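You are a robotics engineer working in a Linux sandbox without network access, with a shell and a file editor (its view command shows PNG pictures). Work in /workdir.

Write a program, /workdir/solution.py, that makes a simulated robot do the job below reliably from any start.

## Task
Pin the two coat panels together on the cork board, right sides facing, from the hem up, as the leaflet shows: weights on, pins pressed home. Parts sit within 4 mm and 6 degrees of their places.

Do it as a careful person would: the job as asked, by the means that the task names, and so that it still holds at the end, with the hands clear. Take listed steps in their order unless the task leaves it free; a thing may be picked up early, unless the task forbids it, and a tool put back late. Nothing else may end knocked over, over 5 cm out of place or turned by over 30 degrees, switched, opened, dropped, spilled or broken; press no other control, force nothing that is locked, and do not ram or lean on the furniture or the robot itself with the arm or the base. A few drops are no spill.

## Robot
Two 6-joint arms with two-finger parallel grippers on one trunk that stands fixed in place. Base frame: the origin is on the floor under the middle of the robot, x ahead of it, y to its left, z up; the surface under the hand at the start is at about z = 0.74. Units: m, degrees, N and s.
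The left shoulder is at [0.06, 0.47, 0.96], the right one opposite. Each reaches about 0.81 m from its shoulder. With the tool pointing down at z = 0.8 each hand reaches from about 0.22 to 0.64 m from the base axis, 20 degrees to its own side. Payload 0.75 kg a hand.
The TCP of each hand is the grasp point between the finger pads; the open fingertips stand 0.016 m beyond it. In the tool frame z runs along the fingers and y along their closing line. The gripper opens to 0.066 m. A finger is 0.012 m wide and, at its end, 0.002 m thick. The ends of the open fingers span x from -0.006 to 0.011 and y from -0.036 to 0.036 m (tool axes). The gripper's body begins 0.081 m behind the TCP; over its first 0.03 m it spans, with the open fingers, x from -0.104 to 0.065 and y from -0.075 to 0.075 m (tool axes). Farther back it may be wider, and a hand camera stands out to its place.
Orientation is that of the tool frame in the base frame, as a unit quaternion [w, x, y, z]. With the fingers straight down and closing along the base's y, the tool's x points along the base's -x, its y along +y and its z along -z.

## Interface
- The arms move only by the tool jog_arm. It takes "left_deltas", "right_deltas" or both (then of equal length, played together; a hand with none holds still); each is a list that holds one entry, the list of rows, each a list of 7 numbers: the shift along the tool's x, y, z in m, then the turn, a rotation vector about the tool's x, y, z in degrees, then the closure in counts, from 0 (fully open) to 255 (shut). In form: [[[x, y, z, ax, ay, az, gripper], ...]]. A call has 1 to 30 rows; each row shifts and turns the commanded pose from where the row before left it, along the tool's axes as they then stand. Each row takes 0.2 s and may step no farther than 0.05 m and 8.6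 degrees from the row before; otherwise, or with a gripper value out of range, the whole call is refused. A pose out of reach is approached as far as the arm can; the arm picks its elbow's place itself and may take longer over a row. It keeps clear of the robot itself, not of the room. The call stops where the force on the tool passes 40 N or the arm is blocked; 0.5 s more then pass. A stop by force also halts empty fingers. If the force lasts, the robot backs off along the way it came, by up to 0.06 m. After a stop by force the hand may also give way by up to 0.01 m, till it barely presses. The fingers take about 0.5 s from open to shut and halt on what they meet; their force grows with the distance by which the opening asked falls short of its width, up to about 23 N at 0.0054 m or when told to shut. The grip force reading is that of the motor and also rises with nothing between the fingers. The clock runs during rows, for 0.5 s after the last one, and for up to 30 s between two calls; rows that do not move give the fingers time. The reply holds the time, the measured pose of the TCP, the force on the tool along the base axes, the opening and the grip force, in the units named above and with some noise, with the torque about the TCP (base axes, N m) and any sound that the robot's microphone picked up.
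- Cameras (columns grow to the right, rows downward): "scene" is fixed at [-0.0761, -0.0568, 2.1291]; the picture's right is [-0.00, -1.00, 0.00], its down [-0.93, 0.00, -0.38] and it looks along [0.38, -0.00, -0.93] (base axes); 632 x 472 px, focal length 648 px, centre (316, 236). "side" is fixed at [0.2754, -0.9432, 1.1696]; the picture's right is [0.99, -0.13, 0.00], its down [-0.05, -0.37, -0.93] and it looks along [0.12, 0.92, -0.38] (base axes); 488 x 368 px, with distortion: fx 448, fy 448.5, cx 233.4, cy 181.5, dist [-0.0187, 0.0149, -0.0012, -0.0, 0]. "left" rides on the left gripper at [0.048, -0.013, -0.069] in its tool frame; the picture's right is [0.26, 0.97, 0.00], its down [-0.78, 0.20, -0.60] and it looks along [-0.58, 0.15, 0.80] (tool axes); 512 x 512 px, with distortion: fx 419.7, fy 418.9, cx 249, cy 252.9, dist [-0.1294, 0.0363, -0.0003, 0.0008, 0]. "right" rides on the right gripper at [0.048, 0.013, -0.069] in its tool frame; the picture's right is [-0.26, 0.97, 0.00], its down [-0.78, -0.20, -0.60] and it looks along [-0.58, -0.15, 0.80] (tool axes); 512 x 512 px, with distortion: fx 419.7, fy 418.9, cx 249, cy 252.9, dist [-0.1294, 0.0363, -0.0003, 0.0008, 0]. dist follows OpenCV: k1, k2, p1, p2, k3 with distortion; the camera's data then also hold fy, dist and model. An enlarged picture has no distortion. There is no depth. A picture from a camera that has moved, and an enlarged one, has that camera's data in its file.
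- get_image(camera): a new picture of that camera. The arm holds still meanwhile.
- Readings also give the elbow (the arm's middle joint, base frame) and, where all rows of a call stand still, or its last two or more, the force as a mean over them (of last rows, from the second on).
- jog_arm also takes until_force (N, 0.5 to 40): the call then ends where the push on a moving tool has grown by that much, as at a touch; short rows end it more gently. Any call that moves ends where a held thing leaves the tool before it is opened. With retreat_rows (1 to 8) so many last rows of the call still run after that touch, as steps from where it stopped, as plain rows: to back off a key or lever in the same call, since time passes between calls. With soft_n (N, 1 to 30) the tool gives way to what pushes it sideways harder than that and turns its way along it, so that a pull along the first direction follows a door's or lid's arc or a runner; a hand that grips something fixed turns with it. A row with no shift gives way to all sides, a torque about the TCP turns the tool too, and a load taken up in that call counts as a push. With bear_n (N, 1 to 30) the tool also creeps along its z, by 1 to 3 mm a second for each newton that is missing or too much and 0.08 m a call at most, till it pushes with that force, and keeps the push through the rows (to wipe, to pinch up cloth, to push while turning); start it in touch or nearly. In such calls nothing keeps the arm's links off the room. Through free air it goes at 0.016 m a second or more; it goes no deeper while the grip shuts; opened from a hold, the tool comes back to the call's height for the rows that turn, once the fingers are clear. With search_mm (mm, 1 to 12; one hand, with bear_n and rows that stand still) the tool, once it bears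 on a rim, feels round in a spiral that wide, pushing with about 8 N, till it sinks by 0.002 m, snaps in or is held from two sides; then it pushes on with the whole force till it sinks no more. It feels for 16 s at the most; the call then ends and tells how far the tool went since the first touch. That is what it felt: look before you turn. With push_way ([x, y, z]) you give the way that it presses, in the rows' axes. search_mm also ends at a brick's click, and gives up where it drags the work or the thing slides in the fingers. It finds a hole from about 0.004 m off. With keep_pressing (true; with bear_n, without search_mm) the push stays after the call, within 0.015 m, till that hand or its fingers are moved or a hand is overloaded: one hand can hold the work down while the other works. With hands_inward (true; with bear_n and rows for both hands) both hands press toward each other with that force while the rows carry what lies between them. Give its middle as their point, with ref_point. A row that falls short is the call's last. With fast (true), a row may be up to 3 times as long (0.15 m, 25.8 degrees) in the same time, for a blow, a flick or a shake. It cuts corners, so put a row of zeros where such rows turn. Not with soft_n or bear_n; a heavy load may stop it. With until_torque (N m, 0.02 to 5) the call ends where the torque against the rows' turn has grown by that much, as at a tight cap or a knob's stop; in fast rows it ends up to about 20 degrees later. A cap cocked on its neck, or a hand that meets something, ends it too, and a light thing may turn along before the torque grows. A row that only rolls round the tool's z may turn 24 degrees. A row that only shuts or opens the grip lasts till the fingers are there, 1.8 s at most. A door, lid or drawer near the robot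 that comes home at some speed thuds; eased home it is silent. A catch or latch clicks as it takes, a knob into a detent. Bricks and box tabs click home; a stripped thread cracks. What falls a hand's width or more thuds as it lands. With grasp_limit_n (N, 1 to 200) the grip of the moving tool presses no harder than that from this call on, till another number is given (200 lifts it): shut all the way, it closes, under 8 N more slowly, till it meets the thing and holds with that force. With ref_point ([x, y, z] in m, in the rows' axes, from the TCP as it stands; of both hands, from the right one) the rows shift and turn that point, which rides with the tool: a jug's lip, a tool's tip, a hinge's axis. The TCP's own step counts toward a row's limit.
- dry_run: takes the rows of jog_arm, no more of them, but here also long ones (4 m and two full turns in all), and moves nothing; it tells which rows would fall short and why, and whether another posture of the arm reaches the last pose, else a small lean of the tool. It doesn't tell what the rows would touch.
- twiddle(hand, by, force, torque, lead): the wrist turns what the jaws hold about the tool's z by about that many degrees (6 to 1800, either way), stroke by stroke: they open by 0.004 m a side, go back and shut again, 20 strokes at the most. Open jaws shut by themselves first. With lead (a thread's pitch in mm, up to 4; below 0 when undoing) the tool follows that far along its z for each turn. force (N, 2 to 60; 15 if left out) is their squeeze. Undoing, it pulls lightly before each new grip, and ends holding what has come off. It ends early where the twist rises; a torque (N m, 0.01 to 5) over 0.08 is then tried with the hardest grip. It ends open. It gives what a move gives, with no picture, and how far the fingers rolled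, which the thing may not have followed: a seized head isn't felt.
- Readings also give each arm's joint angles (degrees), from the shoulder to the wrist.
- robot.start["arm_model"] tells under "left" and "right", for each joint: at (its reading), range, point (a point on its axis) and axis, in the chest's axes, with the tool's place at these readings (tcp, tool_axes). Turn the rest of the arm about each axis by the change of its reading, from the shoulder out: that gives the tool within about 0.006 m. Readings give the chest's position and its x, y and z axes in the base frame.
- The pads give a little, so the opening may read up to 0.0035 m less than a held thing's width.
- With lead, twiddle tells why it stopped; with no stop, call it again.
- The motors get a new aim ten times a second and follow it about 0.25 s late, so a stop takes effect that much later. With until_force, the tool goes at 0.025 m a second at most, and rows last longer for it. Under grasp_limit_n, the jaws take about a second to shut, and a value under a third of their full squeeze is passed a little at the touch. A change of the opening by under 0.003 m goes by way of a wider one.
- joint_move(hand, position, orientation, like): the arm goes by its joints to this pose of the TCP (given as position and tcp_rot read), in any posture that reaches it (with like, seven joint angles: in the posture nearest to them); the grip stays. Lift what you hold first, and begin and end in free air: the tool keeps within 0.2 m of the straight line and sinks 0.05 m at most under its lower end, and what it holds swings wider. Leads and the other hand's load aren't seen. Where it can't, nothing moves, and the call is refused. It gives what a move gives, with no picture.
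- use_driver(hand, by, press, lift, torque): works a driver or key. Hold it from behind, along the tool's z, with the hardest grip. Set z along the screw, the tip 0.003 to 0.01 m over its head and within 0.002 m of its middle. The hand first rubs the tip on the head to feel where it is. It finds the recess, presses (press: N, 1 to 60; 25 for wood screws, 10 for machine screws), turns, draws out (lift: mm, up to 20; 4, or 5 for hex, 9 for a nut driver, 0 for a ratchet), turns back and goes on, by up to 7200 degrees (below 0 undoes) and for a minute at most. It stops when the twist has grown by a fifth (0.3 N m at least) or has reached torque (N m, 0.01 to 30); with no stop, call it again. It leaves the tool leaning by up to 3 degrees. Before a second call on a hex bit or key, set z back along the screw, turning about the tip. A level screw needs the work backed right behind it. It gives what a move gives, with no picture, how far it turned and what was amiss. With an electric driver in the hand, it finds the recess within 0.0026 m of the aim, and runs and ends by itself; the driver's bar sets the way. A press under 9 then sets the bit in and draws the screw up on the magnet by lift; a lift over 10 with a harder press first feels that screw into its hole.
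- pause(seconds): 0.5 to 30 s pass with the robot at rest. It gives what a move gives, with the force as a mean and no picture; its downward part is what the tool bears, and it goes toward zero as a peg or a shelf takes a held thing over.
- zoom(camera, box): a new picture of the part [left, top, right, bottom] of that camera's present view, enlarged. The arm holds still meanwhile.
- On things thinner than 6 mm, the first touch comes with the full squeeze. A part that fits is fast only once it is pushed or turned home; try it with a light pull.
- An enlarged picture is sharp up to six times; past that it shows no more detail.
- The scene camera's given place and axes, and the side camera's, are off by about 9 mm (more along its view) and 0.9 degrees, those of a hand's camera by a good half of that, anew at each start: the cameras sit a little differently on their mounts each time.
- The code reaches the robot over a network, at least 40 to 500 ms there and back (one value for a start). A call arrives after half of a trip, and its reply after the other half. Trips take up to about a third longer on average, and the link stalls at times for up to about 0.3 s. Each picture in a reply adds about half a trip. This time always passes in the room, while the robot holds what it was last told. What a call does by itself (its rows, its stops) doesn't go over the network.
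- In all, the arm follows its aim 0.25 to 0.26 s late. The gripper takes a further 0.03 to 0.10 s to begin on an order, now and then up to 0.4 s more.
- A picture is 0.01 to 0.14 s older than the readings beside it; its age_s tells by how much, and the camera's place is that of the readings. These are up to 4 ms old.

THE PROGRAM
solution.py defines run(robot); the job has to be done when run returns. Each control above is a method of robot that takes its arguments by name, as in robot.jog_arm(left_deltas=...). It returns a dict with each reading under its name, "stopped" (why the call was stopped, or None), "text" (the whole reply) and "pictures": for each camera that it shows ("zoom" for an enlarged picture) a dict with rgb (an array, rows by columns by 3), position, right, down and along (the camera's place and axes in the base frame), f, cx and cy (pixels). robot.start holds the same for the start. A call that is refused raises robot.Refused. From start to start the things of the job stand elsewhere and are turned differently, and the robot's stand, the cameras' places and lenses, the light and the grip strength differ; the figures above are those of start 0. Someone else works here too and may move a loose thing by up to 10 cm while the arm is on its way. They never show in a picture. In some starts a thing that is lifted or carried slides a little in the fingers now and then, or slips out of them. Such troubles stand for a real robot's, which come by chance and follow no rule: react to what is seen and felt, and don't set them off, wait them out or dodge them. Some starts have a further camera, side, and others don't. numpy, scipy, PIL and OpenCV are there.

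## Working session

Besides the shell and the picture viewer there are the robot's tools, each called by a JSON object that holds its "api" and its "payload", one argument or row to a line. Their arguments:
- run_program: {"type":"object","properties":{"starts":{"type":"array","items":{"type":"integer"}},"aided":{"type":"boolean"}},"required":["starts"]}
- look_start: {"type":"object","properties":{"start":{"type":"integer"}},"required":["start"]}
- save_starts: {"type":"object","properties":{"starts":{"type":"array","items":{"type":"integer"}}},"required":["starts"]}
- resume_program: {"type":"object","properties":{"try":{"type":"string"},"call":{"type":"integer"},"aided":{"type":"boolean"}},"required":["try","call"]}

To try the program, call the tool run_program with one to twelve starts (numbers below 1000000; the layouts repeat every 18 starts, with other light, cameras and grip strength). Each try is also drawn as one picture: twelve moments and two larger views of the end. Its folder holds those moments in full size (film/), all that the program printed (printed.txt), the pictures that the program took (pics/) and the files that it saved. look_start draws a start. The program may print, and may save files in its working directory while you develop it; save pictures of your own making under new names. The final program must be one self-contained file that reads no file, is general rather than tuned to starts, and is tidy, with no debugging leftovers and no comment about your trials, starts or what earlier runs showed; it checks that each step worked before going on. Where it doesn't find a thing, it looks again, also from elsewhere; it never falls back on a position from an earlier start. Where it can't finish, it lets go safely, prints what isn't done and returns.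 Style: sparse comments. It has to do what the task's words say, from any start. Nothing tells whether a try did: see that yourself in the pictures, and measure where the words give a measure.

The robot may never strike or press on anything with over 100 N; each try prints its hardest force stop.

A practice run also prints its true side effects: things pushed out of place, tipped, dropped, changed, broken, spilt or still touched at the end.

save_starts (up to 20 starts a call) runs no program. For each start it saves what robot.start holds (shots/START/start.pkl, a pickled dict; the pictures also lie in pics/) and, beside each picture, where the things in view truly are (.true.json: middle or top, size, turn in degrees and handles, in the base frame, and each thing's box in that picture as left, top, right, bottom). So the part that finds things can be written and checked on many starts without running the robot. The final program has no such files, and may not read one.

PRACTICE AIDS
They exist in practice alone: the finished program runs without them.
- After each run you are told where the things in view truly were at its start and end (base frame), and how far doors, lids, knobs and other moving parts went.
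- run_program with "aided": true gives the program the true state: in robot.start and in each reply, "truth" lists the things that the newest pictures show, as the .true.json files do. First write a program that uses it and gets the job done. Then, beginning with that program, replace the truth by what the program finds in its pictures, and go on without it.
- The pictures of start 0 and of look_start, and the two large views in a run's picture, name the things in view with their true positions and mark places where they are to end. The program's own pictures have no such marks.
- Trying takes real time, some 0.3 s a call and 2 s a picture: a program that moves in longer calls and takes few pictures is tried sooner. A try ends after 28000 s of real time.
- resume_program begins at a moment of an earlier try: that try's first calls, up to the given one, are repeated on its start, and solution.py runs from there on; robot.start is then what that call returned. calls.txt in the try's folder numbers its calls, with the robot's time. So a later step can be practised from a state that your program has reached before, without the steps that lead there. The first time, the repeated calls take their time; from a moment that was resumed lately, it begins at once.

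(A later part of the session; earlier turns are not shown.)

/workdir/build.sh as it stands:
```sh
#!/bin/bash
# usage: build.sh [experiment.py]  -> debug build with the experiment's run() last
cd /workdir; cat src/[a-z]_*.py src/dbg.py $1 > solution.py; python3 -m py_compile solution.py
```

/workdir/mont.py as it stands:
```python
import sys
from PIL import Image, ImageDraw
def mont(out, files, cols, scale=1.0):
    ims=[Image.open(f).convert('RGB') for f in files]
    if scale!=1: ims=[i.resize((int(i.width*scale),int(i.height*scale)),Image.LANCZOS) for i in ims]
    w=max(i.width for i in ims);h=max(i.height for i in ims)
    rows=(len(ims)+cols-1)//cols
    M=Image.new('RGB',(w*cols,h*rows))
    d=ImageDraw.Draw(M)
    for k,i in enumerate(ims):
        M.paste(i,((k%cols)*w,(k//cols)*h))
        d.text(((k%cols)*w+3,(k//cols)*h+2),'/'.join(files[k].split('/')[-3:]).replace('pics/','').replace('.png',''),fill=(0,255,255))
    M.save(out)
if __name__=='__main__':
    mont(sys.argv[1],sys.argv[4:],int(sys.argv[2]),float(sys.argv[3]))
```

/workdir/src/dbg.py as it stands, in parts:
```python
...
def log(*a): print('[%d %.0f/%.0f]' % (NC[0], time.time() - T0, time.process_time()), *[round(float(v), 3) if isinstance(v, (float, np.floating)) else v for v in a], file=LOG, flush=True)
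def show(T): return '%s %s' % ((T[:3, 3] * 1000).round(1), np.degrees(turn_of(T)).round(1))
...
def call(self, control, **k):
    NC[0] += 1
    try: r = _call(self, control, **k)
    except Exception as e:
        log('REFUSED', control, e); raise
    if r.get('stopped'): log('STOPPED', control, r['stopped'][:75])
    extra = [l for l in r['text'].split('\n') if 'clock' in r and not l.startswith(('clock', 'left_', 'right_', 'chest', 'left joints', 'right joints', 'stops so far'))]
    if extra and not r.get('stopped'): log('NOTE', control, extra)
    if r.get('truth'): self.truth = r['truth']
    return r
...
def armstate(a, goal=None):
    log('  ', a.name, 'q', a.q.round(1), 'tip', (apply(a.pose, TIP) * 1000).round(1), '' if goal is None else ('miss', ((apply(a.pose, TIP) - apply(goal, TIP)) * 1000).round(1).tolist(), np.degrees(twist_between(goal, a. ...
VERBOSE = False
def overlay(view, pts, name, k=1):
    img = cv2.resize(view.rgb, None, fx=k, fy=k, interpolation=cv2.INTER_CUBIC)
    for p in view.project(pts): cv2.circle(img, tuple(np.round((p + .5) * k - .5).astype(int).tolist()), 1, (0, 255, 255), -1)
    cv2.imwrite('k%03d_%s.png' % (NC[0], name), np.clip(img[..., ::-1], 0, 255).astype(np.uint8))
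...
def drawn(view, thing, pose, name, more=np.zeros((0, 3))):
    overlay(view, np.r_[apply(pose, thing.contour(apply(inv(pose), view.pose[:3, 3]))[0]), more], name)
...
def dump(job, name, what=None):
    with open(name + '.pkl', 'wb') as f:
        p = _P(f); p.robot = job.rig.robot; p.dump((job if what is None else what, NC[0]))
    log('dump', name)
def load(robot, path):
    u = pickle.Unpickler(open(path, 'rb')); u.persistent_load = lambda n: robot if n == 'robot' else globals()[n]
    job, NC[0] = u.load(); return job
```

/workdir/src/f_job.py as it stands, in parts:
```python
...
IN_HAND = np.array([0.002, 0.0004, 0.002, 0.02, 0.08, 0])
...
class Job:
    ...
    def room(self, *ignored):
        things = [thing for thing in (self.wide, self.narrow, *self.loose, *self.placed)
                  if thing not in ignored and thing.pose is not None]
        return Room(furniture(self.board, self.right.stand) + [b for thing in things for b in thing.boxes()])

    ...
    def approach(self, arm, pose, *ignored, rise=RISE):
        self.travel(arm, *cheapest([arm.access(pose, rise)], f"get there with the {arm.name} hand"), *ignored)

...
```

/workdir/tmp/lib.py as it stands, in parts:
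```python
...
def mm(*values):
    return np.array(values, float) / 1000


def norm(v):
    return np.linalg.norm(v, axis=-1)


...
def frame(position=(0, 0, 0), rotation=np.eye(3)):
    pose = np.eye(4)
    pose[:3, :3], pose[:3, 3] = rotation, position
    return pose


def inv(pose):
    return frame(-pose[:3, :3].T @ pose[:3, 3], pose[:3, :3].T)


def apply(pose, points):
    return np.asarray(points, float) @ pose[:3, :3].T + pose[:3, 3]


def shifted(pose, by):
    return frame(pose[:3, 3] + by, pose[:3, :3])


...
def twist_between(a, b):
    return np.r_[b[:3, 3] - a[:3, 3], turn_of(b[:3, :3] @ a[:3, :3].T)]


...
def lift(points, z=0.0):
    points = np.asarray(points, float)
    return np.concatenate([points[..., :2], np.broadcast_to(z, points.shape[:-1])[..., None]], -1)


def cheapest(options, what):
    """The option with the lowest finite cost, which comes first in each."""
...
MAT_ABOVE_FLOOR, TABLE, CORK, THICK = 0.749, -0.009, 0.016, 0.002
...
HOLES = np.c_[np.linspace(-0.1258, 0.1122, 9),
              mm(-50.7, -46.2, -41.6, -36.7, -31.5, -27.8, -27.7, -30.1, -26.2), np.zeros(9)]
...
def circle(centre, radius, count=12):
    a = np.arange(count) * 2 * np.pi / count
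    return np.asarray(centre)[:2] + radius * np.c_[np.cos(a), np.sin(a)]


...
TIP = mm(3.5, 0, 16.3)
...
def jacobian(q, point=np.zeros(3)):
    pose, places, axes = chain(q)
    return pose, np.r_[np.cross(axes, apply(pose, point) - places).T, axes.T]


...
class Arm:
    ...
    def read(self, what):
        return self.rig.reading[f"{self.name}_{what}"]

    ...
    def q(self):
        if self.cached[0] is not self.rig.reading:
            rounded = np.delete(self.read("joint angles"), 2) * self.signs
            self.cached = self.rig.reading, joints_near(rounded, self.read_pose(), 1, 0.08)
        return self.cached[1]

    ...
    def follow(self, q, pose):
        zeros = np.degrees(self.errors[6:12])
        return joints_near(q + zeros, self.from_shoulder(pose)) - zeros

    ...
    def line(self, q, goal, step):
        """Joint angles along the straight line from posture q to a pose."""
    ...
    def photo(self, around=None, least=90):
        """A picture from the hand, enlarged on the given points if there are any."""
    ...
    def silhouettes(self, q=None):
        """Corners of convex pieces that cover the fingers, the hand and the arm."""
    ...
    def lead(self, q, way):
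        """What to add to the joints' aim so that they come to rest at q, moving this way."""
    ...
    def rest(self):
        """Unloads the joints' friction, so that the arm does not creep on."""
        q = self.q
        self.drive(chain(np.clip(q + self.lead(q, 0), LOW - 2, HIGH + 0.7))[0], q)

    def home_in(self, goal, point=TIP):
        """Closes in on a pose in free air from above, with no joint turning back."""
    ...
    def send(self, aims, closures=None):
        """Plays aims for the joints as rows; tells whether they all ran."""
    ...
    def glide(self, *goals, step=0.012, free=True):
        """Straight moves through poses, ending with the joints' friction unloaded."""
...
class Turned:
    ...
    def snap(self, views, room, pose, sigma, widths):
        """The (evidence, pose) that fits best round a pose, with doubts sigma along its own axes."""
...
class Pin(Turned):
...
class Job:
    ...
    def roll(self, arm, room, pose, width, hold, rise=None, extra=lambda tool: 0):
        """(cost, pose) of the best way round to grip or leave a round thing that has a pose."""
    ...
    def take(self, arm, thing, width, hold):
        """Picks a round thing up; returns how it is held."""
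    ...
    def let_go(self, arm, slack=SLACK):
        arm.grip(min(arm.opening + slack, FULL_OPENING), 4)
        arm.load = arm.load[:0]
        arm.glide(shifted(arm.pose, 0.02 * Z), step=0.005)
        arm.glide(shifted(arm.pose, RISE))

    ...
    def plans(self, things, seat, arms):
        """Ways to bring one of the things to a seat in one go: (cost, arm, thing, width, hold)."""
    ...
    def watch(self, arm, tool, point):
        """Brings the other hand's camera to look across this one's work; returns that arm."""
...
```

```bash
cd /workdir && cat runs/020*/printed.txt | tail -20; ./L | grep -E " off " ; ./L | sed -n '/dump panels/,$p'
```

```text
/workdir/runs/020_start0 True
[69 159/43] off 8.67
[77 179/44] off 0.265
[116 297/50] off 0.816
[130 349/52] off 0.323
[130 349/52] dump panels
[130 351/53] cheapest set a weight 0.045
[130 351/53] cheapest grip the brass weight 0.035
[131 353/53] cheapest get there with the left hand 0.035
[133 357/55] take brass weight [ 56.2 388.1 14. ] [ 0. -0. -14.7] now [ 0.03 0.31 -0. ] 0.0
[133 357/55] shown brass weight 0.734 1.0 248 [ 56.2 388.4 14. ] [ 0. -0. -0.] [-0. -0. 1.]
[133 357/55] cheapest grip the brass weight 0.036
[134 360/55] left q [-15.4 35.8 92.3 -0.4 52.5 1. ] tip [ 57.4 388.2 18.9] ('miss', [-0.2, 0.1, -0.4], [0.1, 0.2, -0.1]) F [0.4, -0.7, 0.6] open 0.038 0.1
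[135 362/55] left q [-15.5 37.2 93.1 -0.3 50.4 0.6] tip [ 55.1 388.9 4.7] ('miss', [-1.1, 0.5, -1.3], [0.2, 0.3, 0.3]) F [-2.1, 0.4, -0.5] open 0.038 0.1
[136 363/55] left q [-15.4 37.2 92.9 -0.2 50.3 0.8] tip [ 56.5 388.9 5.5] ('miss', [0.3, 0.5, -0.5], [0.1, 0.1, 0.0]) F [2.7, -0.5, -1.2] open 0.038 0.0
[137 366/55] left q [-15.5 37.2 92.9 -0.3 50.3 0.9] tip [ 56.3 388.7 5.5] ('miss', [0.1, 0.3, -0.5], [0.1, 0.1, 0.0]) F [1.5, -0.3, -0.2] open 0.031 21.8
[139 369/56] held [-0.2 -0.2 0.8] [-0.2 0.4 0. ] 0.031
[139 370/56] shown brass weight 0.733 1.0 219 [ 54.4 389.4 51. ] [ 0.1 0.9 -14.5] [ 0.01 -0. 1. ]
[139 370/56] cheapest put the brass weight down 0.027
[139 370/56] cheapest get there with the left hand 0.027
[142 375/56] held [-0.2 0.8 0.5] [ 0.3 -0.3 0. ] 0.031
[142 375/56] shown brass weight 0.761 1.0 215 [-115.2 27.7 42.6] [ 0.4 -0.2 -60. ] [-0.01 -0.01 1. ]
[143 377/56] left q [-61.1 52.8 57.2 -0.1 70.2 0.2] tip [-113.8 25.2 26.5] ('miss', [0.6, 0.4, 3.3], [0.1, -0.2, 0.2]) F [0.8, -0.6, -1.7] open 0.031 21.9
[144 383/56] left q [-61.1 53.1 57.1 -0.3 70.2 0.4] tip [-114.8 25.5 23.5] ('miss', [-0.4, 0.7, 0.3], [0.2, 0.1, 0.0]) F [-4.6, 8.4, -1.2] open 0.031 22.4
[147 391/57] cheapest set a weight 0.276
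[147 391/57] cheapest grip the brass weight 0.107
[148 393/57] cheapest get there with the left hand 0.107
[152 400/60] take brass weight [-47.6 450.4 9.3] [-23.2 23.1 87.8] now [-0.57 -0.39 0.76] 0.606
[152 400/60] shown brass weight 0.687 0.976 271 [-48.1 450. 10.1] [ -0. 46.8 173.8] [-0. 0.5 0.86]
[152 400/60] cheapest grip the brass weight 0.113
[153 404/60] left q [ -2.9 20.6 124.1 -17.8 36.6 -77. ] tip [-47.9 451.2 15.2] ('miss', [0.2, 0.8, -0.4], [-0.0, 0.2, 0.0]) F [-1.1, 1.4, -1.6] open 0.039 0.2
[154 406/60] left q [ -3.6 22.5 124.5 -18.6 34.3 -76.5] tip [-49.9 447.8 2.4] ('miss', [-1.7, 0.6, -0.3], [0.1, 0.2, -0.1]) F [-3.6, 0.3, -0.9] open 0.039 0.1
[155 407/60] left q [ -3.5 22.8 124.1 -18.5 34.4 -76.3] tip [-48. 448. 2.2] ('miss', [0.1, 0.8, -0.4], [0.1, 0.1, -0.3]) F [-0.9, -0.5, -2.2] open 0.039 0.0
[156 411/60] left q [ -3.4 22.7 124.1 -18.8 34.4 -76.1] tip [-47.5 448.4 2.4] ('miss', [0.6, 1.1, -0.2], [0.0, 0.1, -0.1]) F [-1.1, -0.6, 0.3] open 0.031 22.0
[158 416/60] held [-0.4 -0.5 0.3] [-0.1 -1.5 -0. ] 0.031
[158 416/60] shown brass weight 0.736 0.976 224 [-47.7 450.9 48.2] [-22.3 22.7 87.7] [0.01 0.48 0.88]
[158 416/60] cheapest put the brass weight down 0.026
[158 416/60] cheapest get there with the left hand 0.026
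[161 423/61] held [-0.7 0.4 -0.5] [-0.5 -0.3 0. ] 0.031
[161 423/61] shown brass weight 0.727 0.929 231 [-50.7 16.3 42.3] [ -0.8 0. -55.2] [0.01 0.01 1. ]
[162 425/61] left q [-56.4 48.1 68.3 1.2 45.5 -0.9] tip [-48.7 14.8 27.8] ('miss', [2.5, -0.7, 4.1], [-0.3, -0.2, 0.3]) F [2.9, -2.5, -2.6] open 0.031 22.8
[163 431/61] left q [-56.5 48.4 68.5 0.9 45.1 -0.5] tip [-50.7 14.5 23.5] ('miss', [0.4, -1.0, -0.2], [-0.2, 0.0, 0.0]) F [-2.7, 1.6, -0.5] open 0.031 22.1
[167 442/61] dump weights
```

```bash
cd /workdir && tail -2 runs/020_start0/calls.txt | cut -c1-200; cat > exp/e7.py <<'EOF'
def run(robot):
    job = load(robot, '/workdir/runs/020_start0/weights.pkl')
    seat = job.board @ frame(HOLES[0] + 2 * THICK * Z - Pin.foot); mouth = apply(seat, Pin.foot)
    arm, pin, width, hold = cheapest(job.plans([t for t in job.loose if t.colour == 'red' and abs(t.pose[2, 2]) < .5], seat, job.arms), 'pin')
    hold = job.take(arm, pin, width, hold); room = job.room(pin)
    seat, = cheapest([job.roll(arm, room, seat, width + .002, hold, .025 * Z)], 'set')
    other = job.watch(arm, seat @ hold, mouth + .01 * Z)
    job.approach(arm, seat @ hold, pin)
    out = []
    def look():
        nonlocal hold
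        around = np.concatenate([lift(circle(mouth, .009), mouth[2] + z) for z in (-.002, .036)])
        views = [a.photo(around) for a in (arm, other)]
        views[1].hidden += arm.silhouettes()[:2]
        guess = views[0].tool @ inv(hold)
        pose = pin.snap(views, room, guess, IN_HAND, mm(1.2, .8, .5, .3, .2, .15))[1]
        log('look', show(inv(guess) @ pose), 'point', (apply(pose, pin.point) - mouth) * 1000, 'axis', np.degrees(pose[:2, 2]))
        for v, n in zip(views, 'ab'): drawn(v, pin, pose, n, lift(circle(mouth, .00205), mouth[2]))
        out.append((views, guess)); hold = inv(pose) @ views[0].tool
    arm.home_in(shifted(seat @ hold, .015 * Z), apply(inv(hold), pin.point)); arm.rest(); look()
    arm.home_in(shifted(seat @ hold, .012 * Z), apply(inv(hold), pin.point)); arm.rest(); look()
    dump(job, 'above', (job, arm, other, pin, seat, hold, room))
    for z in (8, 5, 2, -1, -4):
        goal = shifted(seat @ hold, z / 1000 * Z)
        arm.glide(goal, step=.002, free=False); armstate(arm, goal); look()
    job.let_go(arm, .004)
    overlay(other.photo(np.concatenate([lift(circle(mouth, .009), mouth[2] + z) for z in (-.002, .036)])), apply(seat, pin.surface), 'end')
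    dump(job, 'looks', (out, seat, room))
EOF
./build.sh exp/e7.py
```

```text
164 355.9 s jog_arm
165 359.3 s joint_move
```

{"api": "resume_program", "payload": {
  "try": "020_start0",
  "call": 167
}}

```text
refused: call: 1 to 165 in that try
```

```bash
cd /workdir && ./L; ls runs/021*
```

```text
[10 13/4] mat 367 376 [ -1.6 -13.3 4.8] [-0.5 0.1 0. ]
[10 13/4] board 0.989 [ 0. -0.1 16. ] [ 0. -0. -0.]
[10 14/5] wide panel 0.836 [ 0.4 215. 15. ] [ 0. -0. -0.1]
[10 15/6] narrow panel 0.821 [ 0.1 -216.6 15. ] [180. -0. 0.]
[10 18/9] shown brass weight 0.661 1.0 260 [ 56.2 388.1 14. ] [ 0. -0. -0.] [-0. -0. 1.]
[10 18/9] seen 75.004
[10 18/9] shown brass weight 0.628 0.976 280 [-47.6 450.4 9.3] [ -0. 45.9 174. ] [-0. 0.49 0.87]
[10 18/9] seen 68.3
[10 20/11] shown red pin 0.601 1.0 133 [ 148.6 -342.7 5.5] [82.7 41.9 41.9] [ 0.81 -0.59 0. ]
[10 20/11] seen 31.938
[10 20/11] shown red pin 0.632 1.0 123 [ -19.8 -280.7 5.5] [51.5 91.6 91.6] [ 0.85 0.52 -0. ]
[10 20/11] seen 31.858
[10 20/11] shown red pin 0.64 1.0 101 [-109.8 -312.5 24. ] [ 1. 2.1 -0. ] [ 0.04 -0.02 1. ]
[10 20/11] seen 27.217
[10 35/25] shown white pin 0.797 1.0 121 [-143.3 -362.7 5.5] [ 4.5 -125.2 -125.2] [-0.07 1. 0. ]
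[10 35/25] seen 47.925
[10 35/25] shown white pin 0.764 1.0 126 [ -53.7 -421.7 5.5] [64.9 75.7 75.7] [ 0.99 0.15 -0. ]
[10 35/25] seen 46.342
[10 35/25] shown white pin 0.758 1.0 127 [ 66.6 -269.2 5.5] [56.2 86.5 86.5] [ 0.91 0.41 -0. ]
[10 35/25] seen 46.261
[10 35/25] shown white pin 0.767 1.0 124 [ 52.9 -422.3 5.5] [ 77.7 -54.2 -54.2] [-0.94 -0.35 0. ]
[10 35/25] seen 45.915
[10 35/25] shown white pin 0.731 1.0 133 [ 101.7 -397.8 5.5] [79.4 50.5 50.5] [ 0.91 -0.42 -0. ]
[10 35/25] seen 45.642
[10 35/25] shown white pin 0.718 1.0 132 [ -74.2 -275.1 5.5] [76.9 55.8 55.8] [ 0.95 -0.31 0. ]
[10 35/25] seen 43.79
[47 118/41] cheapest carry the wide panel 4.068
[47 118/41] carry left 0.059 [33.7 -8.6 12.8] [ 0.8 138. -0.3]
[47 118/41] cheapest get there with the left hand 0.64
[52 126/42] glance 0.992 [-1. -0.2 0.6] [0.1 0.1 0.1]
[53 128/42] left q [ -46.9 37.2 104.9 78.4 29.7 -113.3] tip [ 41.8 206.5 14.3] ('miss', [0.4, 0.4, 0.4], [-0.0, 0.2, 0.1]) F [0.5, 0.1, -0.5] open 0.066 0.1
[56 134/42] glance 0.993 [ 0.5 -1. -0.5] [ 0. -0.1 -0.1]
[56 134/42] cheapest lay the wide panel down 1.742
[56 134/42] cheapest get there with the left hand 0.815
[59 139/42] glance 0.985 [-0.4 0. -0.3] [ 0. -0. 0.]
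[60 141/42] left q [-60.4 65.2 44.1 44.3 55.9 -79.6] tip [46.9 3. 21. ] ('miss', [1.0, -0.4, 1.5], [0.0, -0.2, -0.1]) F [-4.5, 6.9, 0.4] open 0.059 21.9
[61 143/42] left q [-60.7 65.7 43.2 43.9 56.4 -79.2] tip [44. -0. 20.3] ('miss', [1.7, 0.1, 0.8], [0.1, -0.0, -0.3]) F [-3.5, 6.9, 0.4] open 0.059 21.2
[62 146/42] left q [-61. 65.5 43.7 44.5 56.3 -79.9] tip [42.4 -0.4 20.4] ('miss', [0.1, -0.3, 0.9], [0.1, -0.4, -0.2]) F [0.4, 1.3, -0.9] open 0.059 20.9
[62 146/42] let go at [ 0.1 -0.2 3.1] [ 0.1 -0.4 -0.2]
[69 159/43] board 0.996 [ 0. -0.1 16. ] [ 0. -0. -0.]
[69 159/43] wide panel 1.0 [ 0.9 8.1 -0. ] [ 0. 0. -0.2]
[69 159/43] off 8.67
[69 160/44] cheapest push the wide panel 0.396
[69 160/44] push left [-16.17 45.38 18.12] [-17.8 31.86 18.12] 25.0
[70 161/44] cheapest get there with the left hand 0.07
[72 166/44] left q [-56.7 47.2 74. 22.3 40. -48.9] tip [-15. 43.9 19.1] ('miss', [1.2, -1.5, 1.0], [-0.4, -0.3, 0.2]) F [0.8, -0.6, -0.3] open 0.0 17.7
[73 172/44] left q [-57.5 49.1 70.2 21.7 42.3 -48.5] tip [-16.2 31.9 18.9] ('miss', [1.6, 0.0, 0.8], [-0.2, -0.2, 0.0]) F [-2.4, 6.0, -1.0] open 0.0 17.6
[77 179/44] board 0.996 [ 0.1 -0.1 16. ] [ 0. -0. -0.]
[77 179/44] wide panel 0.898 [-0.2 0.1 -0. ] [-0. 0. -0.]
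[77 179/44] off 0.265
[77 183/48] cheapest turn the narrow panel over 3.036
[77 183/48] turn right [ 3.5 -22.2 -8.3] [ -0. -0. -175.1] [-70.6 -30.3 9.6] [-169. -9.8 -54.9] [-70.9 36.1 211. ] [-89.4 11.8 -11.8]
[78 186/48] cheapest get there with the right hand 0.042
[81 191/48] glance 1.0 [-0.1 -0.3 -0.7] [-0.3 -0.1 0.1]
[82 193/48] right q [32.8 35.9 95.5 -3.1 48.7 36.1] tip [ -0.4 -194.1 5.7] ('miss', [-0.4, -0.3, -1.9], [-0.1, 0.1, 0.2]) F [-2.7, -1.4, -2.3] open 0.048 0.0
[85 201/48] glance 0.967 [ 0. -0. -0.2] [-0.2 0.1 0. ]
[86 203/48] cheapest get there with the right hand 0.196
[88 206/49] REFUSED joint_move it found no way there; nothing moved
[91 214/49] cheapest get there with the left hand 0.421
[93 219/49] glance 0.827 [0.3 0.9 0.2] [0.7 0.1 0.1]
[95 223/49] glance 0.86 [ 0.6 -0.2 -0.5] [ 0.1 -0.1 0.1]
[96 226/49] left q [-56.7 12.5 128.4 16.3 -46.6 76.1] tip [-129.2 49.1 239.4] ('miss', [-0.7, 0.9, -1.2], [0.1, 0.1, 0.1]) F [-0.1, -0.3, -1.8] open 0.061 0.1
[101 237/49] glance 0.826 [ 0.2 -0.2 -0. ] [ 0.3 -0.1 -0.8]
[101 237/49] cheapest lay the narrow panel down 1.253
[101 237/49] cheapest get there with the left hand 0.977
[102 238/50] REFUSED joint_move it found no way there; nothing moved
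[105 248/50] glance 0.804 [ 0.4 -1.4 0.1] [-0.2 0. -0.2]
[106 253/50] left q [-70.3 65.5 40.7 37.8 70. 91.1] tip [-55.7 -25.3 25.3] ('miss', [0.3, -0.4, 4.2], [-0.0, -0.3, 0.2]) F [1.5, -2.8, 0.4] open 0.044 22.7
[107 257/50] left q [-70.7 66.4 39.2 37.4 70.8 91.2] tip [-59.3 -28.1 22.8] ('miss', [0.2, 0.3, 1.8], [-0.0, -0.0, 0.3]) F [-2.3, 4.3, -0.1] open 0.044 22.5
[108 263/50] left q [-70.8 66.5 39.4 37.8 70.6 91. ] tip [-59. -28.1 22.1] ('miss', [0.4, 0.3, 1.1], [0.1, -0.3, 0.2]) F [0.4, 1.6, 0.5] open 0.044 22.7
[109 269/50] left q [-70.7 66.3 39.7 37.7 70.3 91.3] tip [-59. -28.3 22. ] ('miss', [0.4, 0.1, 0.9], [0.1, -0.2, -0.1]) F [-1.1, 5.3, 1.2] open 0.044 22.8
[109 269/50] let go at [ 0.5 -0.1 4.4] [ 0.1 -0.2 -0.1]
[116 296/50] board 0.995 [ 0. -0.2 16. ] [ 0. -0. -0.]
[116 297/50] narrow panel 0.894 [ 0.8 0.2 -0. ] [-0. 0. 0.]
[116 297/50] off 0.816
[116 297/51] cheapest push the narrow panel 2.2
[116 297/51] push right [157.42 2.58 21.22] [151.47 1.24 21.22] 40.0
[117 298/51] cheapest get there with the right hand 0.02
[121 305/51] right q [39.8 57.4 59.5 -2.8 22.7 -1.1] tip [157.9 2.7 20.6] ('miss', [0.5, 0.1, -0.7], [0.1, -0.1, 0.1]) F [-2.7, -2.3, -0.1] open 0.0 16.3
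[122 314/51] right q [40. 56.2 61.9 -3.5 21.3 -0.4] tip [153.3 0.7 21.3] ('miss', [1.9, -0.5, 0.1], [0.1, -0.4, 0.1]) F [5.2, 3.7, -0.8] open 0.0 16.7
[123 326/51] right q [40.1 56.2 62.1 -4.1 20.9 0.5] tip [153.4 0.7 20.9] ('miss', [1.9, -0.6, -0.3], [0.2, -0.5, -0.2]) F [2.9, 1.8, 0.4] open 0.0 16.2
[124 335/51] right q [40. 55.5 63.1 -3.7 20.5 0. ] tip [152.1 -0.8 23.1] ('miss', [0.6, -2.0, 1.8], [0.3, -0.6, -0.1]) F [1.5, 0.2, -0.4] open 0.0 16.6
[130 349/52] board 0.995 [ 0. -0.2 16. ] [ 0. -0. -0.]
[130 349/52] narrow panel 0.937 [-0.3 0.2 -0. ] [-0. 0. 0.]
[130 349/52] off 0.323
[130 349/52] dump panels
[130 351/53] cheapest set a weight 0.045
[130 351/53] cheapest grip the brass weight 0.035
[131 353/53] cheapest get there with the left hand 0.035
[133 357/55] take brass weight [ 56.2 388.1 14. ] [ 0. -0. -14.7] now [ 0.03 0.31 -0. ] 0.0
[133 357/55] shown brass weight 0.734 1.0 248 [ 56.2 388.4 14. ] [ 0. -0. -0.] [-0. -0. 1.]
[133 357/55] cheapest grip the brass weight 0.036
[134 360/55] left q [-15.4 35.8 92.3 -0.4 52.5 1. ] tip [ 57.4 388.2 18.9] ('miss', [-0.2, 0.1, -0.4], [0.1, 0.2, -0.1]) F [0.4, -0.7, 0.6] open 0.038 0.1
[135 362/55] left q [-15.5 37.2 93.1 -0.3 50.4 0.6] tip [ 55.1 388.9 4.7] ('miss', [-1.1, 0.5, -1.3], [0.2, 0.3, 0.3]) F [-2.1, 0.4, -0.5] open 0.038 0.1
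[136 363/55] left q [-15.4 37.2 92.9 -0.2 50.3 0.8] tip [ 56.5 388.9 5.5] ('miss', [0.3, 0.5, -0.5], [0.1, 0.1, 0.0]) F [2.7, -0.5, -1.2] open 0.038 0.0
[137 366/55] left q [-15.5 37.2 92.9 -0.3 50.3 0.9] tip [ 56.3 388.7 5.5] ('miss', [0.1, 0.3, -0.5], [0.1, 0.1, 0.0]) F [1.5, -0.3, -0.2] open 0.031 21.8
[139 369/56] held [-0.2 -0.2 0.8] [-0.2 0.4 0. ] 0.031
[139 370/56] shown brass weight 0.733 1.0 219 [ 54.4 389.4 51. ] [ 0.1 0.9 -14.5] [ 0.01 -0. 1. ]
[139 370/56] cheapest put the brass weight down 0.027
[139 370/56] cheapest get there with the left hand 0.027
[142 375/56] held [-0.2 0.8 0.5] [ 0.3 -0.3 0. ] 0.031
[142 375/56] shown brass weight 0.761 1.0 215 [-115.2 27.7 42.6] [ 0.4 -0.2 -60. ] [-0.01 -0.01 1. ]
[143 377/56] left q [-61.1 52.8 57.2 -0.1 70.2 0.2] tip [-113.8 25.2 26.5] ('miss', [0.6, 0.4, 3.3], [0.1, -0.2, 0.2]) F [0.8, -0.6, -1.7] open 0.031 21.9
[144 383/56] left q [-61.1 53.1 57.1 -0.3 70.2 0.4] tip [-114.8 25.5 23.5] ('miss', [-0.4, 0.7, 0.3], [0.2, 0.1, 0.0]) F [-4.6, 8.4, -1.2] open 0.031 22.4
[147 391/57] cheapest set a weight 0.276
[147 391/57] cheapest grip the brass weight 0.107
[148 393/57] cheapest get there with the left hand 0.107
[152 400/60] take brass weight [-47.6 450.4 9.3] [-23.2 23.1 87.8] now [-0.57 -0.39 0.76] 0.606
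[152 400/60] shown brass weight 0.687 0.976 271 [-48.1 450. 10.1] [ -0. 46.8 173.8] [-0. 0.5 0.86]
[152 400/60] cheapest grip the brass weight 0.113
[153 404/60] left q [ -2.9 20.6 124.1 -17.8 36.6 -77. ] tip [-47.9 451.2 15.2] ('miss', [0.2, 0.8, -0.4], [-0.0, 0.2, 0.0]) F [-1.1, 1.4, -1.6] open 0.039 0.2
[154 406/60] left q [ -3.6 22.5 124.5 -18.6 34.3 -76.5] tip [-49.9 447.8 2.4] ('miss', [-1.7, 0.6, -0.3], [0.1, 0.2, -0.1]) F [-3.6, 0.3, -0.9] open 0.039 0.1
[155 407/60] left q [ -3.5 22.8 124.1 -18.5 34.4 -76.3] tip [-48. 448. 2.2] ('miss', [0.1, 0.8, -0.4], [0.1, 0.1, -0.3]) F [-0.9, -0.5, -2.2] open 0.039 0.0
[156 411/60] left q [ -3.4 22.7 124.1 -18.8 34.4 -76.1] tip [-47.5 448.4 2.4] ('miss', [0.6, 1.1, -0.2], [0.0, 0.1, -0.1]) F [-1.1, -0.6, 0.3] open 0.031 22.0
[158 416/60] held [-0.4 -0.5 0.3] [-0.1 -1.5 -0. ] 0.031
[158 416/60] shown brass weight 0.736 0.976 224 [-47.7 450.9 48.2] [-22.3 22.7 87.7] [0.01 0.48 0.88]
[158 416/60] cheapest put the brass weight down 0.026
[158 416/60] cheapest get there with the left hand 0.026
[161 423/61] held [-0.7 0.4 -0.5] [-0.5 -0.3 0. ] 0.031
[161 423/61] shown brass weight 0.727 0.929 231 [-50.7 16.3 42.3] [ -0.8 0. -55.2] [0.01 0.01 1. ]
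[162 425/61] left q [-56.4 48.1 68.3 1.2 45.5 -0.9] tip [-48.7 14.8 27.8] ('miss', [2.5, -0.7, 4.1], [-0.3, -0.2, 0.3]) F [2.9, -2.5, -2.6] open 0.031 22.8
[163 431/61] left q [-56.5 48.4 68.5 0.9 45.1 -0.5] tip [-50.7 14.5 23.5] ('miss', [0.4, -1.0, -0.2], [-0.2, 0.0, 0.0]) F [-2.7, 1.6, -0.5] open 0.031 22.1
[167 442/61] dump weightsls: cannot access 'runs/021*': No such file or directory
```

```bash
cd /workdir && cat > L <<'EOF'
#!/bin/bash
# L [regex to show] [run dir glob] : latest log
d=$(ls -d /workdir/runs/${2:-}* | tail -1); tail -8 $d/printed.txt
if [ -n "$1" ]; then grep -E "$1" $d/log.txt; else grep -vE "\] +(fix|cheapest|shown|seen|board) " $d/log.txt; fi | tr -s ' ' | sed -E 's/^\[([0-9]+) [0-9\/]+\]/\1/; s/\[ /[/g; s/ \]/]/g' | cut -c1-200
EOF
python3 - <<'EOF'
p='/workdir/src/dbg.py'; s=open(p).read()
s=s.replace("log('REFUSED', control, e); raise","NC[0] -= 1; log('REFUSED', control, e); raise")
i=s.index("    log('  ', a.name"); j=s.index('VERBOSE')
s=s[:i]+"    log('  ', a.name[0], *(('miss', ((apply(a.pose, TIP) - apply(goal, TIP)) * 1000).round(1), round(float(np.degrees(norm(twist_between(goal, a.pose)[3:]))), 1)) if goal is not None else (a.q.round(),)), 'F', np.round(a.read('force')).astype(int), 'o', round(a.opening * 1000, 1))\n"+s[j:]
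open(p,'w').write(s)
EOF
sed -i "s#weights.pkl')#weights.pkl'); NC[0] = 165#" exp/e7.py; ./build.sh exp/e7.py
```

```text
(no output)
```

{"api": "resume_program", "payload": {
  "try": "020_start0",
  "call": 165
}}

```text
start 0: the program ran to its end; ended at 432 s after 51 calls; force stops 0; side effects: none; picture: runs/021_start0/film.png
truly, at the start (base frame, m): trial side panel middle [0.443, 0.176, 0.764], turned -90.0 degrees; trial front panel middle [0.443, -0.229, 0.764], turned 90.0 degrees; brass cloth weight middle [0.392, 0.411, 0.762], turned 128.0 degrees; brass cloth weight middle [0.496, 0.348, 0.765], turned -176.0 degrees; push pin middle [0.33, -0.353, 0.768], turned -90.0 degrees; push pin middle [0.297, -0.408, 0.754], turned -176.0 degrees; push pin middle [0.36, -0.314, 0.754], turned 72.0 degrees; push pin middle [0.381, -0.463, 0.754], turned 99.0 degrees; push pin middle [0.415, -0.324, 0.754], turned 121.0 degrees; push pin middle [0.498, -0.461, 0.754], turned -70.0 degrees; push pin middle [0.501, -0.312, 0.754], turned 114.0 degrees; push pin middle [0.537, -0.436, 0.754], turned 64.0 degrees; push pin middle [0.584, -0.38, 0.754], turned 54.0 degrees; pinning board middle [0.44, -0.04, 0.761], turned -90.0 degrees; seam kit board middle [0.44, -0.04, 0.752], turned -90.0 degrees
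truly, at the end (base frame, m): trial side panel middle [0.443, -0.039, 0.766], turned -90.0 degrees; trial front panel middle [0.443, -0.068, 0.768], turned -90.0 degrees; brass cloth weight middle [0.388, -0.023, 0.783], turned -20.0 degrees; brass cloth weight middle [0.328, -0.015, 0.783], turned 139.0 degrees; push pin middle [0.33, -0.352, 0.768], turned -90.0 degrees; push pin middle [0.297, -0.408, 0.754], turned -176.0 degrees; push pin middle [0.36, -0.314, 0.754], turned 72.0 degrees; push pin middle [0.381, -0.463, 0.754], turned 99.0 degrees; push pin middle [0.327, -0.071, 0.775], turned 142.0 degrees; push pin middle [0.498, -0.461, 0.754], turned -70.0 degrees; push pin middle [0.501, -0.312, 0.754], turned 114.0 degrees; push pin middle [0.537, -0.436, 0.754], turned 64.0 degrees; push pin middle [0.584, -0.38, 0.754], turned 54.0 degrees; seam kit board middle [0.44, -0.04, 0.752], turned -90.0 degrees; pinning board middle [0.44, -0.04, 0.761], turned -90.0 degrees
```

```bash
cd /workdir && ./L; python3 mont.py tmp/m.png 6 .6 runs/021*/k*.png
```

```text
168 take red pin [-19.8 -280.7 5.5] [-24.5 87.6 24.5] now [-0.24 -0.21 0.] 0.788
169 r miss [-1.1 -0.9 0.6] 0.4 F [2 2 0] o 18.0
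170 r miss [0.9 -1.2 0.2] 0.2 F [7 3 -1] o 18.0
171 r miss [0.6 -0.9 0.3] 0.3 F [4 1 -1] o 18.0
172 r miss [0.6 -0.9 0.4] 0.2 F [3 2 0] o 9.9
174 held [3.1 0.6 -0.8] [0.3 2.7 -0.] 0.01
178 REFUSED joint_move it found no way there; nothing moved
179 REFUSED joint_move it found no way there; nothing moved
187 look [-2.9 -0. 1.] [1.3 -2.1 -0.] point [-1.47 0.58 8.91] axis [-0.22 -2.82]
187 REFUSED joint_move it found no way there; nothing moved
188 REFUSED joint_move it found no way there; nothing moved
193 look [0.1 -0.2 -0.] [0.6 -1.4 -0.] point [-0.46 2.94 3.49] axis [-0.23 -1.98]
193 dump above
194 r miss [1.5 2.9 1.1] 0.6 F [0 2 -1] o 9.9
196 look [-0.2 0.3 -0.1] [-0.7 0.3 0.] point [-0.01 3.45 -0.08] axis [-0.6 -0.07]
197 r miss [1.1 2.9 4.1] 0.8 F [-1 -1 2] o 9.9
199 look [0.4 -0.2 -0.1] [0.4 0.2 -0.] point [0.03 4. -0.01] axis [0.09 -0.83]
200 r miss [2.8 4.5 6.6] 1.3 F [-2 -4 6] o 9.9
202 look [-0.1 0.1 0.1] [-0.3 1.8 -0.] point [1.45 4.85 -0.22] axis [-0.07 0.59]
203 r miss [3.6 5.7 9.6] 1.5 F [-2 -1 7] o 9.9
205 look [-0.9 0.2 0.4] [-0.3 3. -0.] point [1.47 5.43 0.25] axis [0.21 1.36]
206 r miss [4.3 7. 12.5] 2.1 F [-1 -2 7] o 9.9
208 look [-0.3 0.1 0.7] [-0.7 6.8 -0.] point [2.1 5.93 0.23] axis [1.18 4.61]
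212 dump looks
```

View /workdir/tmp/m.png

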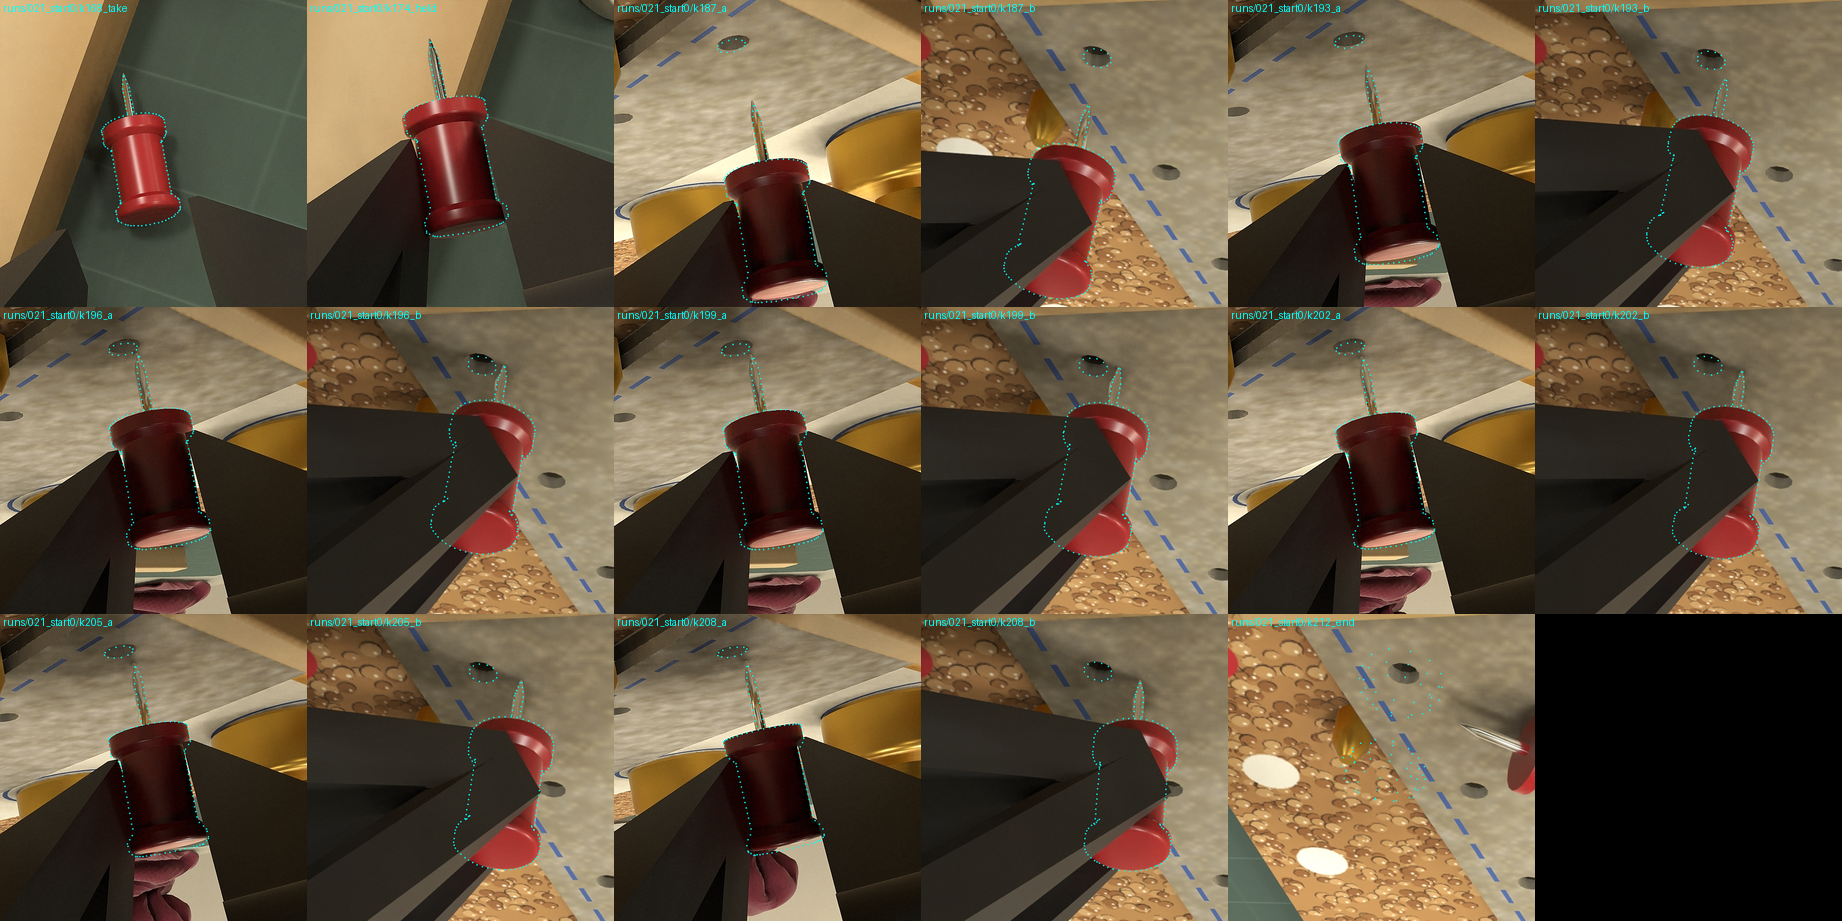

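```bash
cd /workdir && head -3 runs/021_start0/calls.txt; sed -n '20,36p;185,197p' runs/021_start0/calls.txt | tr '\n' ';'; cat > exp/e8.py <<'EOF'
def run(robot):
    job, arm, other, pin, seat, hold, room = load(robot, '/workdir/runs/021_start0/above.pkl')
    pt = apply(inv(hold), pin.point); goal = shifted(seat @ hold, .022 * Z)
    def rep(n, g): log(n, (apply(arm.pose, pt) - apply(g, pt)) * 1000, 'dq', arm.q - arm.follow(arm.q, g))
    log(arm.q, arm.learnt)
    arm.glide(goal); rep('up', goal)
    for k in range(5):
        arm.glide(shifted(goal, .005 * Z), step=.002); rep('A up', shifted(goal, .005 * Z))
        arm.glide(goal, step=.002); rep('A down', goal)
    q = arm.follow(arm.q, goal); way = np.where(arm.follow(q, shifted(goal, -.005 * Z)) < q, -1, 1); log(way)
    margin = np.array([.2, .5, .2, .6, .6, .6]); bias = np.zeros(3)
    for k in range(9):
        q = arm.follow(q, shifted(goal, bias))
        a, b = q - way * margin + arm.lead(q, -way), q + arm.lead(q, way)
        m = b.copy(); m[1] -= way[1] * margin[1]
        arm.send([a, a, a, (a + m) / 2, m, m, (m + b) / 2, b, b, q + arm.lead(q, 0)]); rep('B', goal)
        if k % 3 == 2: bias += apply(goal, pt) - apply(arm.pose, pt)
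EOF
./build.sh exp/e8.py
```

```text
1 3.1 s joint_move
2 5.7 s joint_move
3 6.0 s get_image
20 55.1 s get_image;21 58.3 s joint_move;22 58.6 s get_image;23 61.2 s joint_move;24 61.5 s get_image;25 64.5 s joint_move;26 64.8 s get_image;27 70.1 s joint_move;28 70.5 s get_image;29 73.7 s joint_move;30 77.1 s joint_move;31 77.4 s get_image;32 81.6 s joint_move;33 81.9 s get_image;34 86.5 s joint_move;35 86.9 s get_image;36 90.2 s joint_move;185 395.5 s joint_move;186 395.9 s zoom;187 396.4 s zoom;188 398.7 s jog_arm;189 400.2 s jog_arm;190 401.3 s joint_move;191 402.3 s joint_move;192 402.6 s zoom;193 403.2 s zoom;194 406.1 s jog_arm;195 406.5 s zoom;196 407.0 s zoom;197 409.9 s jog_arm;
```

{"api": "resume_program", "payload": {
  "try": "021_start0",
  "call": 193
}}

```text
start 0: the program ran to its end; ended at 450 s after 20 calls; force stops 0; side effects: seam pin is still touched; picture: runs/022_start0/film.png
truly, at the start (base frame, m): trial side panel middle [0.443, 0.176, 0.764], turned -90.0 degrees; trial front panel middle [0.443, -0.229, 0.764], turned 90.0 degrees; brass cloth weight middle [0.392, 0.411, 0.762], turned 128.0 degrees; brass cloth weight middle [0.496, 0.348, 0.765], turned -176.0 degrees; push pin middle [0.33, -0.353, 0.768], turned -90.0 degrees; push pin middle [0.297, -0.408, 0.754], turned -176.0 degrees; push pin middle [0.36, -0.314, 0.754], turned 72.0 degrees; push pin middle [0.381, -0.463, 0.754], turned 99.0 degrees; push pin middle [0.415, -0.324, 0.754], turned 121.0 degrees; push pin middle [0.498, -0.461, 0.754], turned -70.0 degrees; push pin middle [0.501, -0.312, 0.754], turned 114.0 degrees; push pin middle [0.537, -0.436, 0.754], turned 64.0 degrees; push pin middle [0.584, -0.38, 0.754], turned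 54.0 degrees; pinning board middle [0.44, -0.04, 0.761], turned -90.0 degrees; seam kit board middle [0.44, -0.04, 0.752], turned -90.0 degrees
truly, at the end (base frame, m): trial side panel middle [0.443, -0.039, 0.766], turned -90.0 degrees; trial front panel middle [0.443, -0.068, 0.768], turned -90.0 degrees; brass cloth weight middle [0.388, -0.023, 0.783], turned -20.0 degrees; brass cloth weight middle [0.328, -0.016, 0.783], turned 139.0 degrees; push pin middle [0.33, -0.353, 0.768], turned -90.0 degrees; push pin middle [0.297, -0.408, 0.754], turned -176.0 degrees; push pin middle [0.36, -0.314, 0.754], turned 72.0 degrees; push pin middle [0.381, -0.463, 0.754], turned 99.0 degrees; push pin middle [0.312, -0.09, 0.798], turned 139.0 degrees; push pin middle [0.498, -0.461, 0.754], turned -70.0 degrees; push pin middle [0.501, -0.312, 0.754], turned 114.0 degrees; push pin middle [0.537, -0.436, 0.754], turned 64.0 degrees; push pin middle [0.584, -0.38, 0.754], turned 54.0 degrees; seam kit board middle [0.44, -0.04, 0.752], turned -90.0 degrees; pinning board middle [0.44, -0.04, 0.761], turned -90.0 degrees
```

```bash
cd /workdir && ./L "" 022
```

```text
193 [54.45 24.78 132.51 -16.34 -27.91 3.74] [[0.07 0.04 -0.11 0.17 0. -0.07]
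 [0.03 0.05 -0.27 -0.03 0.04 -0.05]]
194 up [0.2 2.09 -0.86] dq [0.08 0.44 -0.21 -0.02 -0.58 -0.41]
195 A up [0.96 -0.71 -0.91] dq [-0.06 0.17 0.03 0.51 -0.17 -0.93]
196 A down [1.41 0.99 0.49] dq [0.04 0.1 -0.22 0.62 -0.02 -0.57]
197 A up [0.22 -0.2 -0.4] dq [-0.03 0.05 -0.06 -0.1 0.11 -0.23]
198 A down [0.02 -0.12 -0.86] dq [-0.01 0.14 -0.04 0.01 -0.01 0.02]
199 A up [-1.1 -0.01 -0.4] dq [0.01 0.01 0.09 -0.51 -0.08 0.46]
200 A down [0.46 1.31 0.61] dq [0.04 0.02 -0.27 -0.18 0.2 0.2]
201 A up [0.16 -0.77 -0.42] dq [-0.2 0.01 0.05 -0.68 -0.02 0.74]
202 A down [-0.81 1.52 -0.7] dq [0.13 0.26 -0.1 -0.12 -0.33 0.1]
203 A up [0.72 -0.05 -0.77] dq [-0.03 0.18 -0.07 0.3 -0.12 -0.56]
204 A down [0.31 -0.07 0.47] dq [-0.02 -0.11 -0.08 -0.11 0.3 -0.]
204 [-1 1 -1 1 -1 -1]
205 B [0.73 0.85 0.49] dq [0.01 0.05 -0.15 0.14 -0.02 -0.08]
206 B [1.79 1.55 1.45] dq [-0.18 0.07 -0.22 -0.45 -0.35 0.2]
207 B [1.88 0.88 0.99] dq [0.05 0.08 -0.09 1.13 -0.35 -1.18]
208 B [-0.17 0.07 0.59] dq [0.16 -0.02 0.27 1.15 -0.58 -0.77]
209 B [-0.47 0.3 0.36] dq [0.25 0.03 0.29 1.44 -0.67 -0.89]
210 B [-0.77 -0.67 -0.84] dq [0.13 0.13 0.37 0.93 -0.71 -1.1]
211 B [0.27 0.33 0.27] dq [0.16 0.07 0.14 1.22 -0.48 -1.]
212 B [0.51 0.77 0.28] dq [0.11 0.14 0.07 1.01 -0.59 -0.51]
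213 B [-0.31 0.58 0.2] dq [0.17 0.07 0.15 0.81 -0.51 -0.8]
```

```bash
cd /workdir && cat > exp/e8.py <<'EOF'
def run(robot):
    job, arm, other, pin, seat, hold, room = load(robot, '/workdir/runs/021_start0/above.pkl')
    pt = apply(inv(hold), pin.point); mouth = apply(seat, pin.foot); data = []
    def rep(n, g, aim):
        j = jacobian(arm.q)[1]; tau = j.T @ np.r_[arm.read('force'), arm.read('wrist_torque')]
        log(n, (apply(arm.pose, pt) - mouth) * 1000, 'dq', arm.q - arm.follow(arm.q, g), 'F', arm.read('force')); data.append((aim, arm.q, tau))
    def look():
        around = np.concatenate([lift(circle(mouth, .009), mouth[2] + z) for z in (-.002, .03)])
        views = [a.photo(around) for a in (arm, other)]
        views[0].hidden = []; views[1].hidden += arm.silhouettes()[:2]
        guess = views[0].tool @ inv(hold)
        pose = pin.snap(views, room, guess, IN_HAND, mm(1.2, .8, .5, .3, .2, .15))[1]
        log('look', show(inv(guess) @ pose), 'point', (apply(pose, pin.point) - mouth) * 1000, 'axis', np.degrees(pose[:2, 2]))
        for v, n in zip(views, 'ab'): drawn(v, pin, pose, n)
    goal = shifted(seat @ hold, .0125 * Z)
    q = arm.follow(arm.q, goal); way = np.where(arm.follow(q, shifted(goal, -.005 * Z)) < q, -1, 1)
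    margin = np.array([.2, .5, .2, .6, .6, .6]); bias = np.zeros(3)
    for k in range(5):
        q = arm.follow(q, shifted(goal, bias))
        a, b = q - way * margin + arm.lead(q, -way), q + arm.lead(q, way)
        m = b.copy(); m[1] -= way[1] * margin[1]
        arm.send([a, a, a, (a + m) / 2, m, m, (m + b) / 2, b, b]); rep('B', goal, b)
        miss = apply(goal, pt) - apply(arm.pose, pt)
        if norm(miss[:2]) < .0006: break
        bias += .8 * miss
    for z in (8, 5, 2, -1, -4, -8, -14):
        goal = shifted(seat @ hold, z / 1000 * Z)
        path = [p + arm.lead(p, way) for p in arm.line(q, shifted(goal, bias), .001)]; q = arm.follow(q, shifted(goal, bias))
        arm.send(path + path[-1:]); rep(z, goal, path[-1])
        if z in (5, -1, -8, -14): look()
    dump(job, 'pressed', (job, arm, other, pin, seat, hold, room, data))
    arm.send([arm.q + arm.lead(arm.q, 0)] * 2)
    job.let_go(arm, .004)
    v = other.photo(np.concatenate([lift(circle(mouth, .009), mouth[2] + z) for z in (-.002, .03)])); drawn(v, pin, seat, 'end')
EOF
./build.sh exp/e8.py
```

```text
(no output)
```

{"api": "resume_program", "payload": {
  "try": "021_start0",
  "call": 193
}}

```text
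start 0: the program ran to its end; ended at 442 s after 24 calls; force stops 0; side effects: none; picture: runs/023_start0/film.png
truly, at the start (base frame, m): trial side panel middle [0.443, 0.176, 0.764], turned -90.0 degrees; trial front panel middle [0.443, -0.229, 0.764], turned 90.0 degrees; brass cloth weight middle [0.392, 0.411, 0.762], turned 128.0 degrees; brass cloth weight middle [0.496, 0.348, 0.765], turned -176.0 degrees; push pin middle [0.33, -0.353, 0.768], turned -90.0 degrees; push pin middle [0.297, -0.408, 0.754], turned -176.0 degrees; push pin middle [0.36, -0.314, 0.754], turned 72.0 degrees; push pin middle [0.381, -0.463, 0.754], turned 99.0 degrees; push pin middle [0.415, -0.324, 0.754], turned 121.0 degrees; push pin middle [0.498, -0.461, 0.754], turned -70.0 degrees; push pin middle [0.501, -0.312, 0.754], turned 114.0 degrees; push pin middle [0.537, -0.436, 0.754], turned 64.0 degrees; push pin middle [0.584, -0.38, 0.754], turned 54.0 degrees; pinning board middle [0.44, -0.04, 0.761], turned -90.0 degrees; seam kit board middle [0.44, -0.04, 0.752], turned -90.0 degrees
truly, at the end (base frame, m): trial side panel middle [0.443, -0.039, 0.766], turned -90.0 degrees; trial front panel middle [0.443, -0.068, 0.768], turned -90.0 degrees; brass cloth weight middle [0.388, -0.022, 0.783], turned -20.0 degrees; brass cloth weight middle [0.328, -0.015, 0.783], turned 139.0 degrees; push pin middle [0.33, -0.352, 0.768], turned -90.0 degrees; push pin middle [0.297, -0.408, 0.754], turned -176.0 degrees; push pin middle [0.36, -0.313, 0.754], turned 72.0 degrees; push pin middle [0.381, -0.462, 0.754], turned 99.0 degrees; push pin middle [0.314, -0.09, 0.772], turned 137.0 degrees; push pin middle [0.498, -0.461, 0.754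], turned -70.0 degrees; push pin middle [0.501, -0.312, 0.754], turned 114.0 degrees; push pin middle [0.537, -0.436, 0.754], turned 64.0 degrees; push pin middle [0.584, -0.38, 0.754], turned 54.0 degrees; seam kit board middle [0.44, -0.04, 0.752], turned -90.0 degrees; pinning board middle [0.44, -0.039, 0.761], turned -90.0 degrees
```

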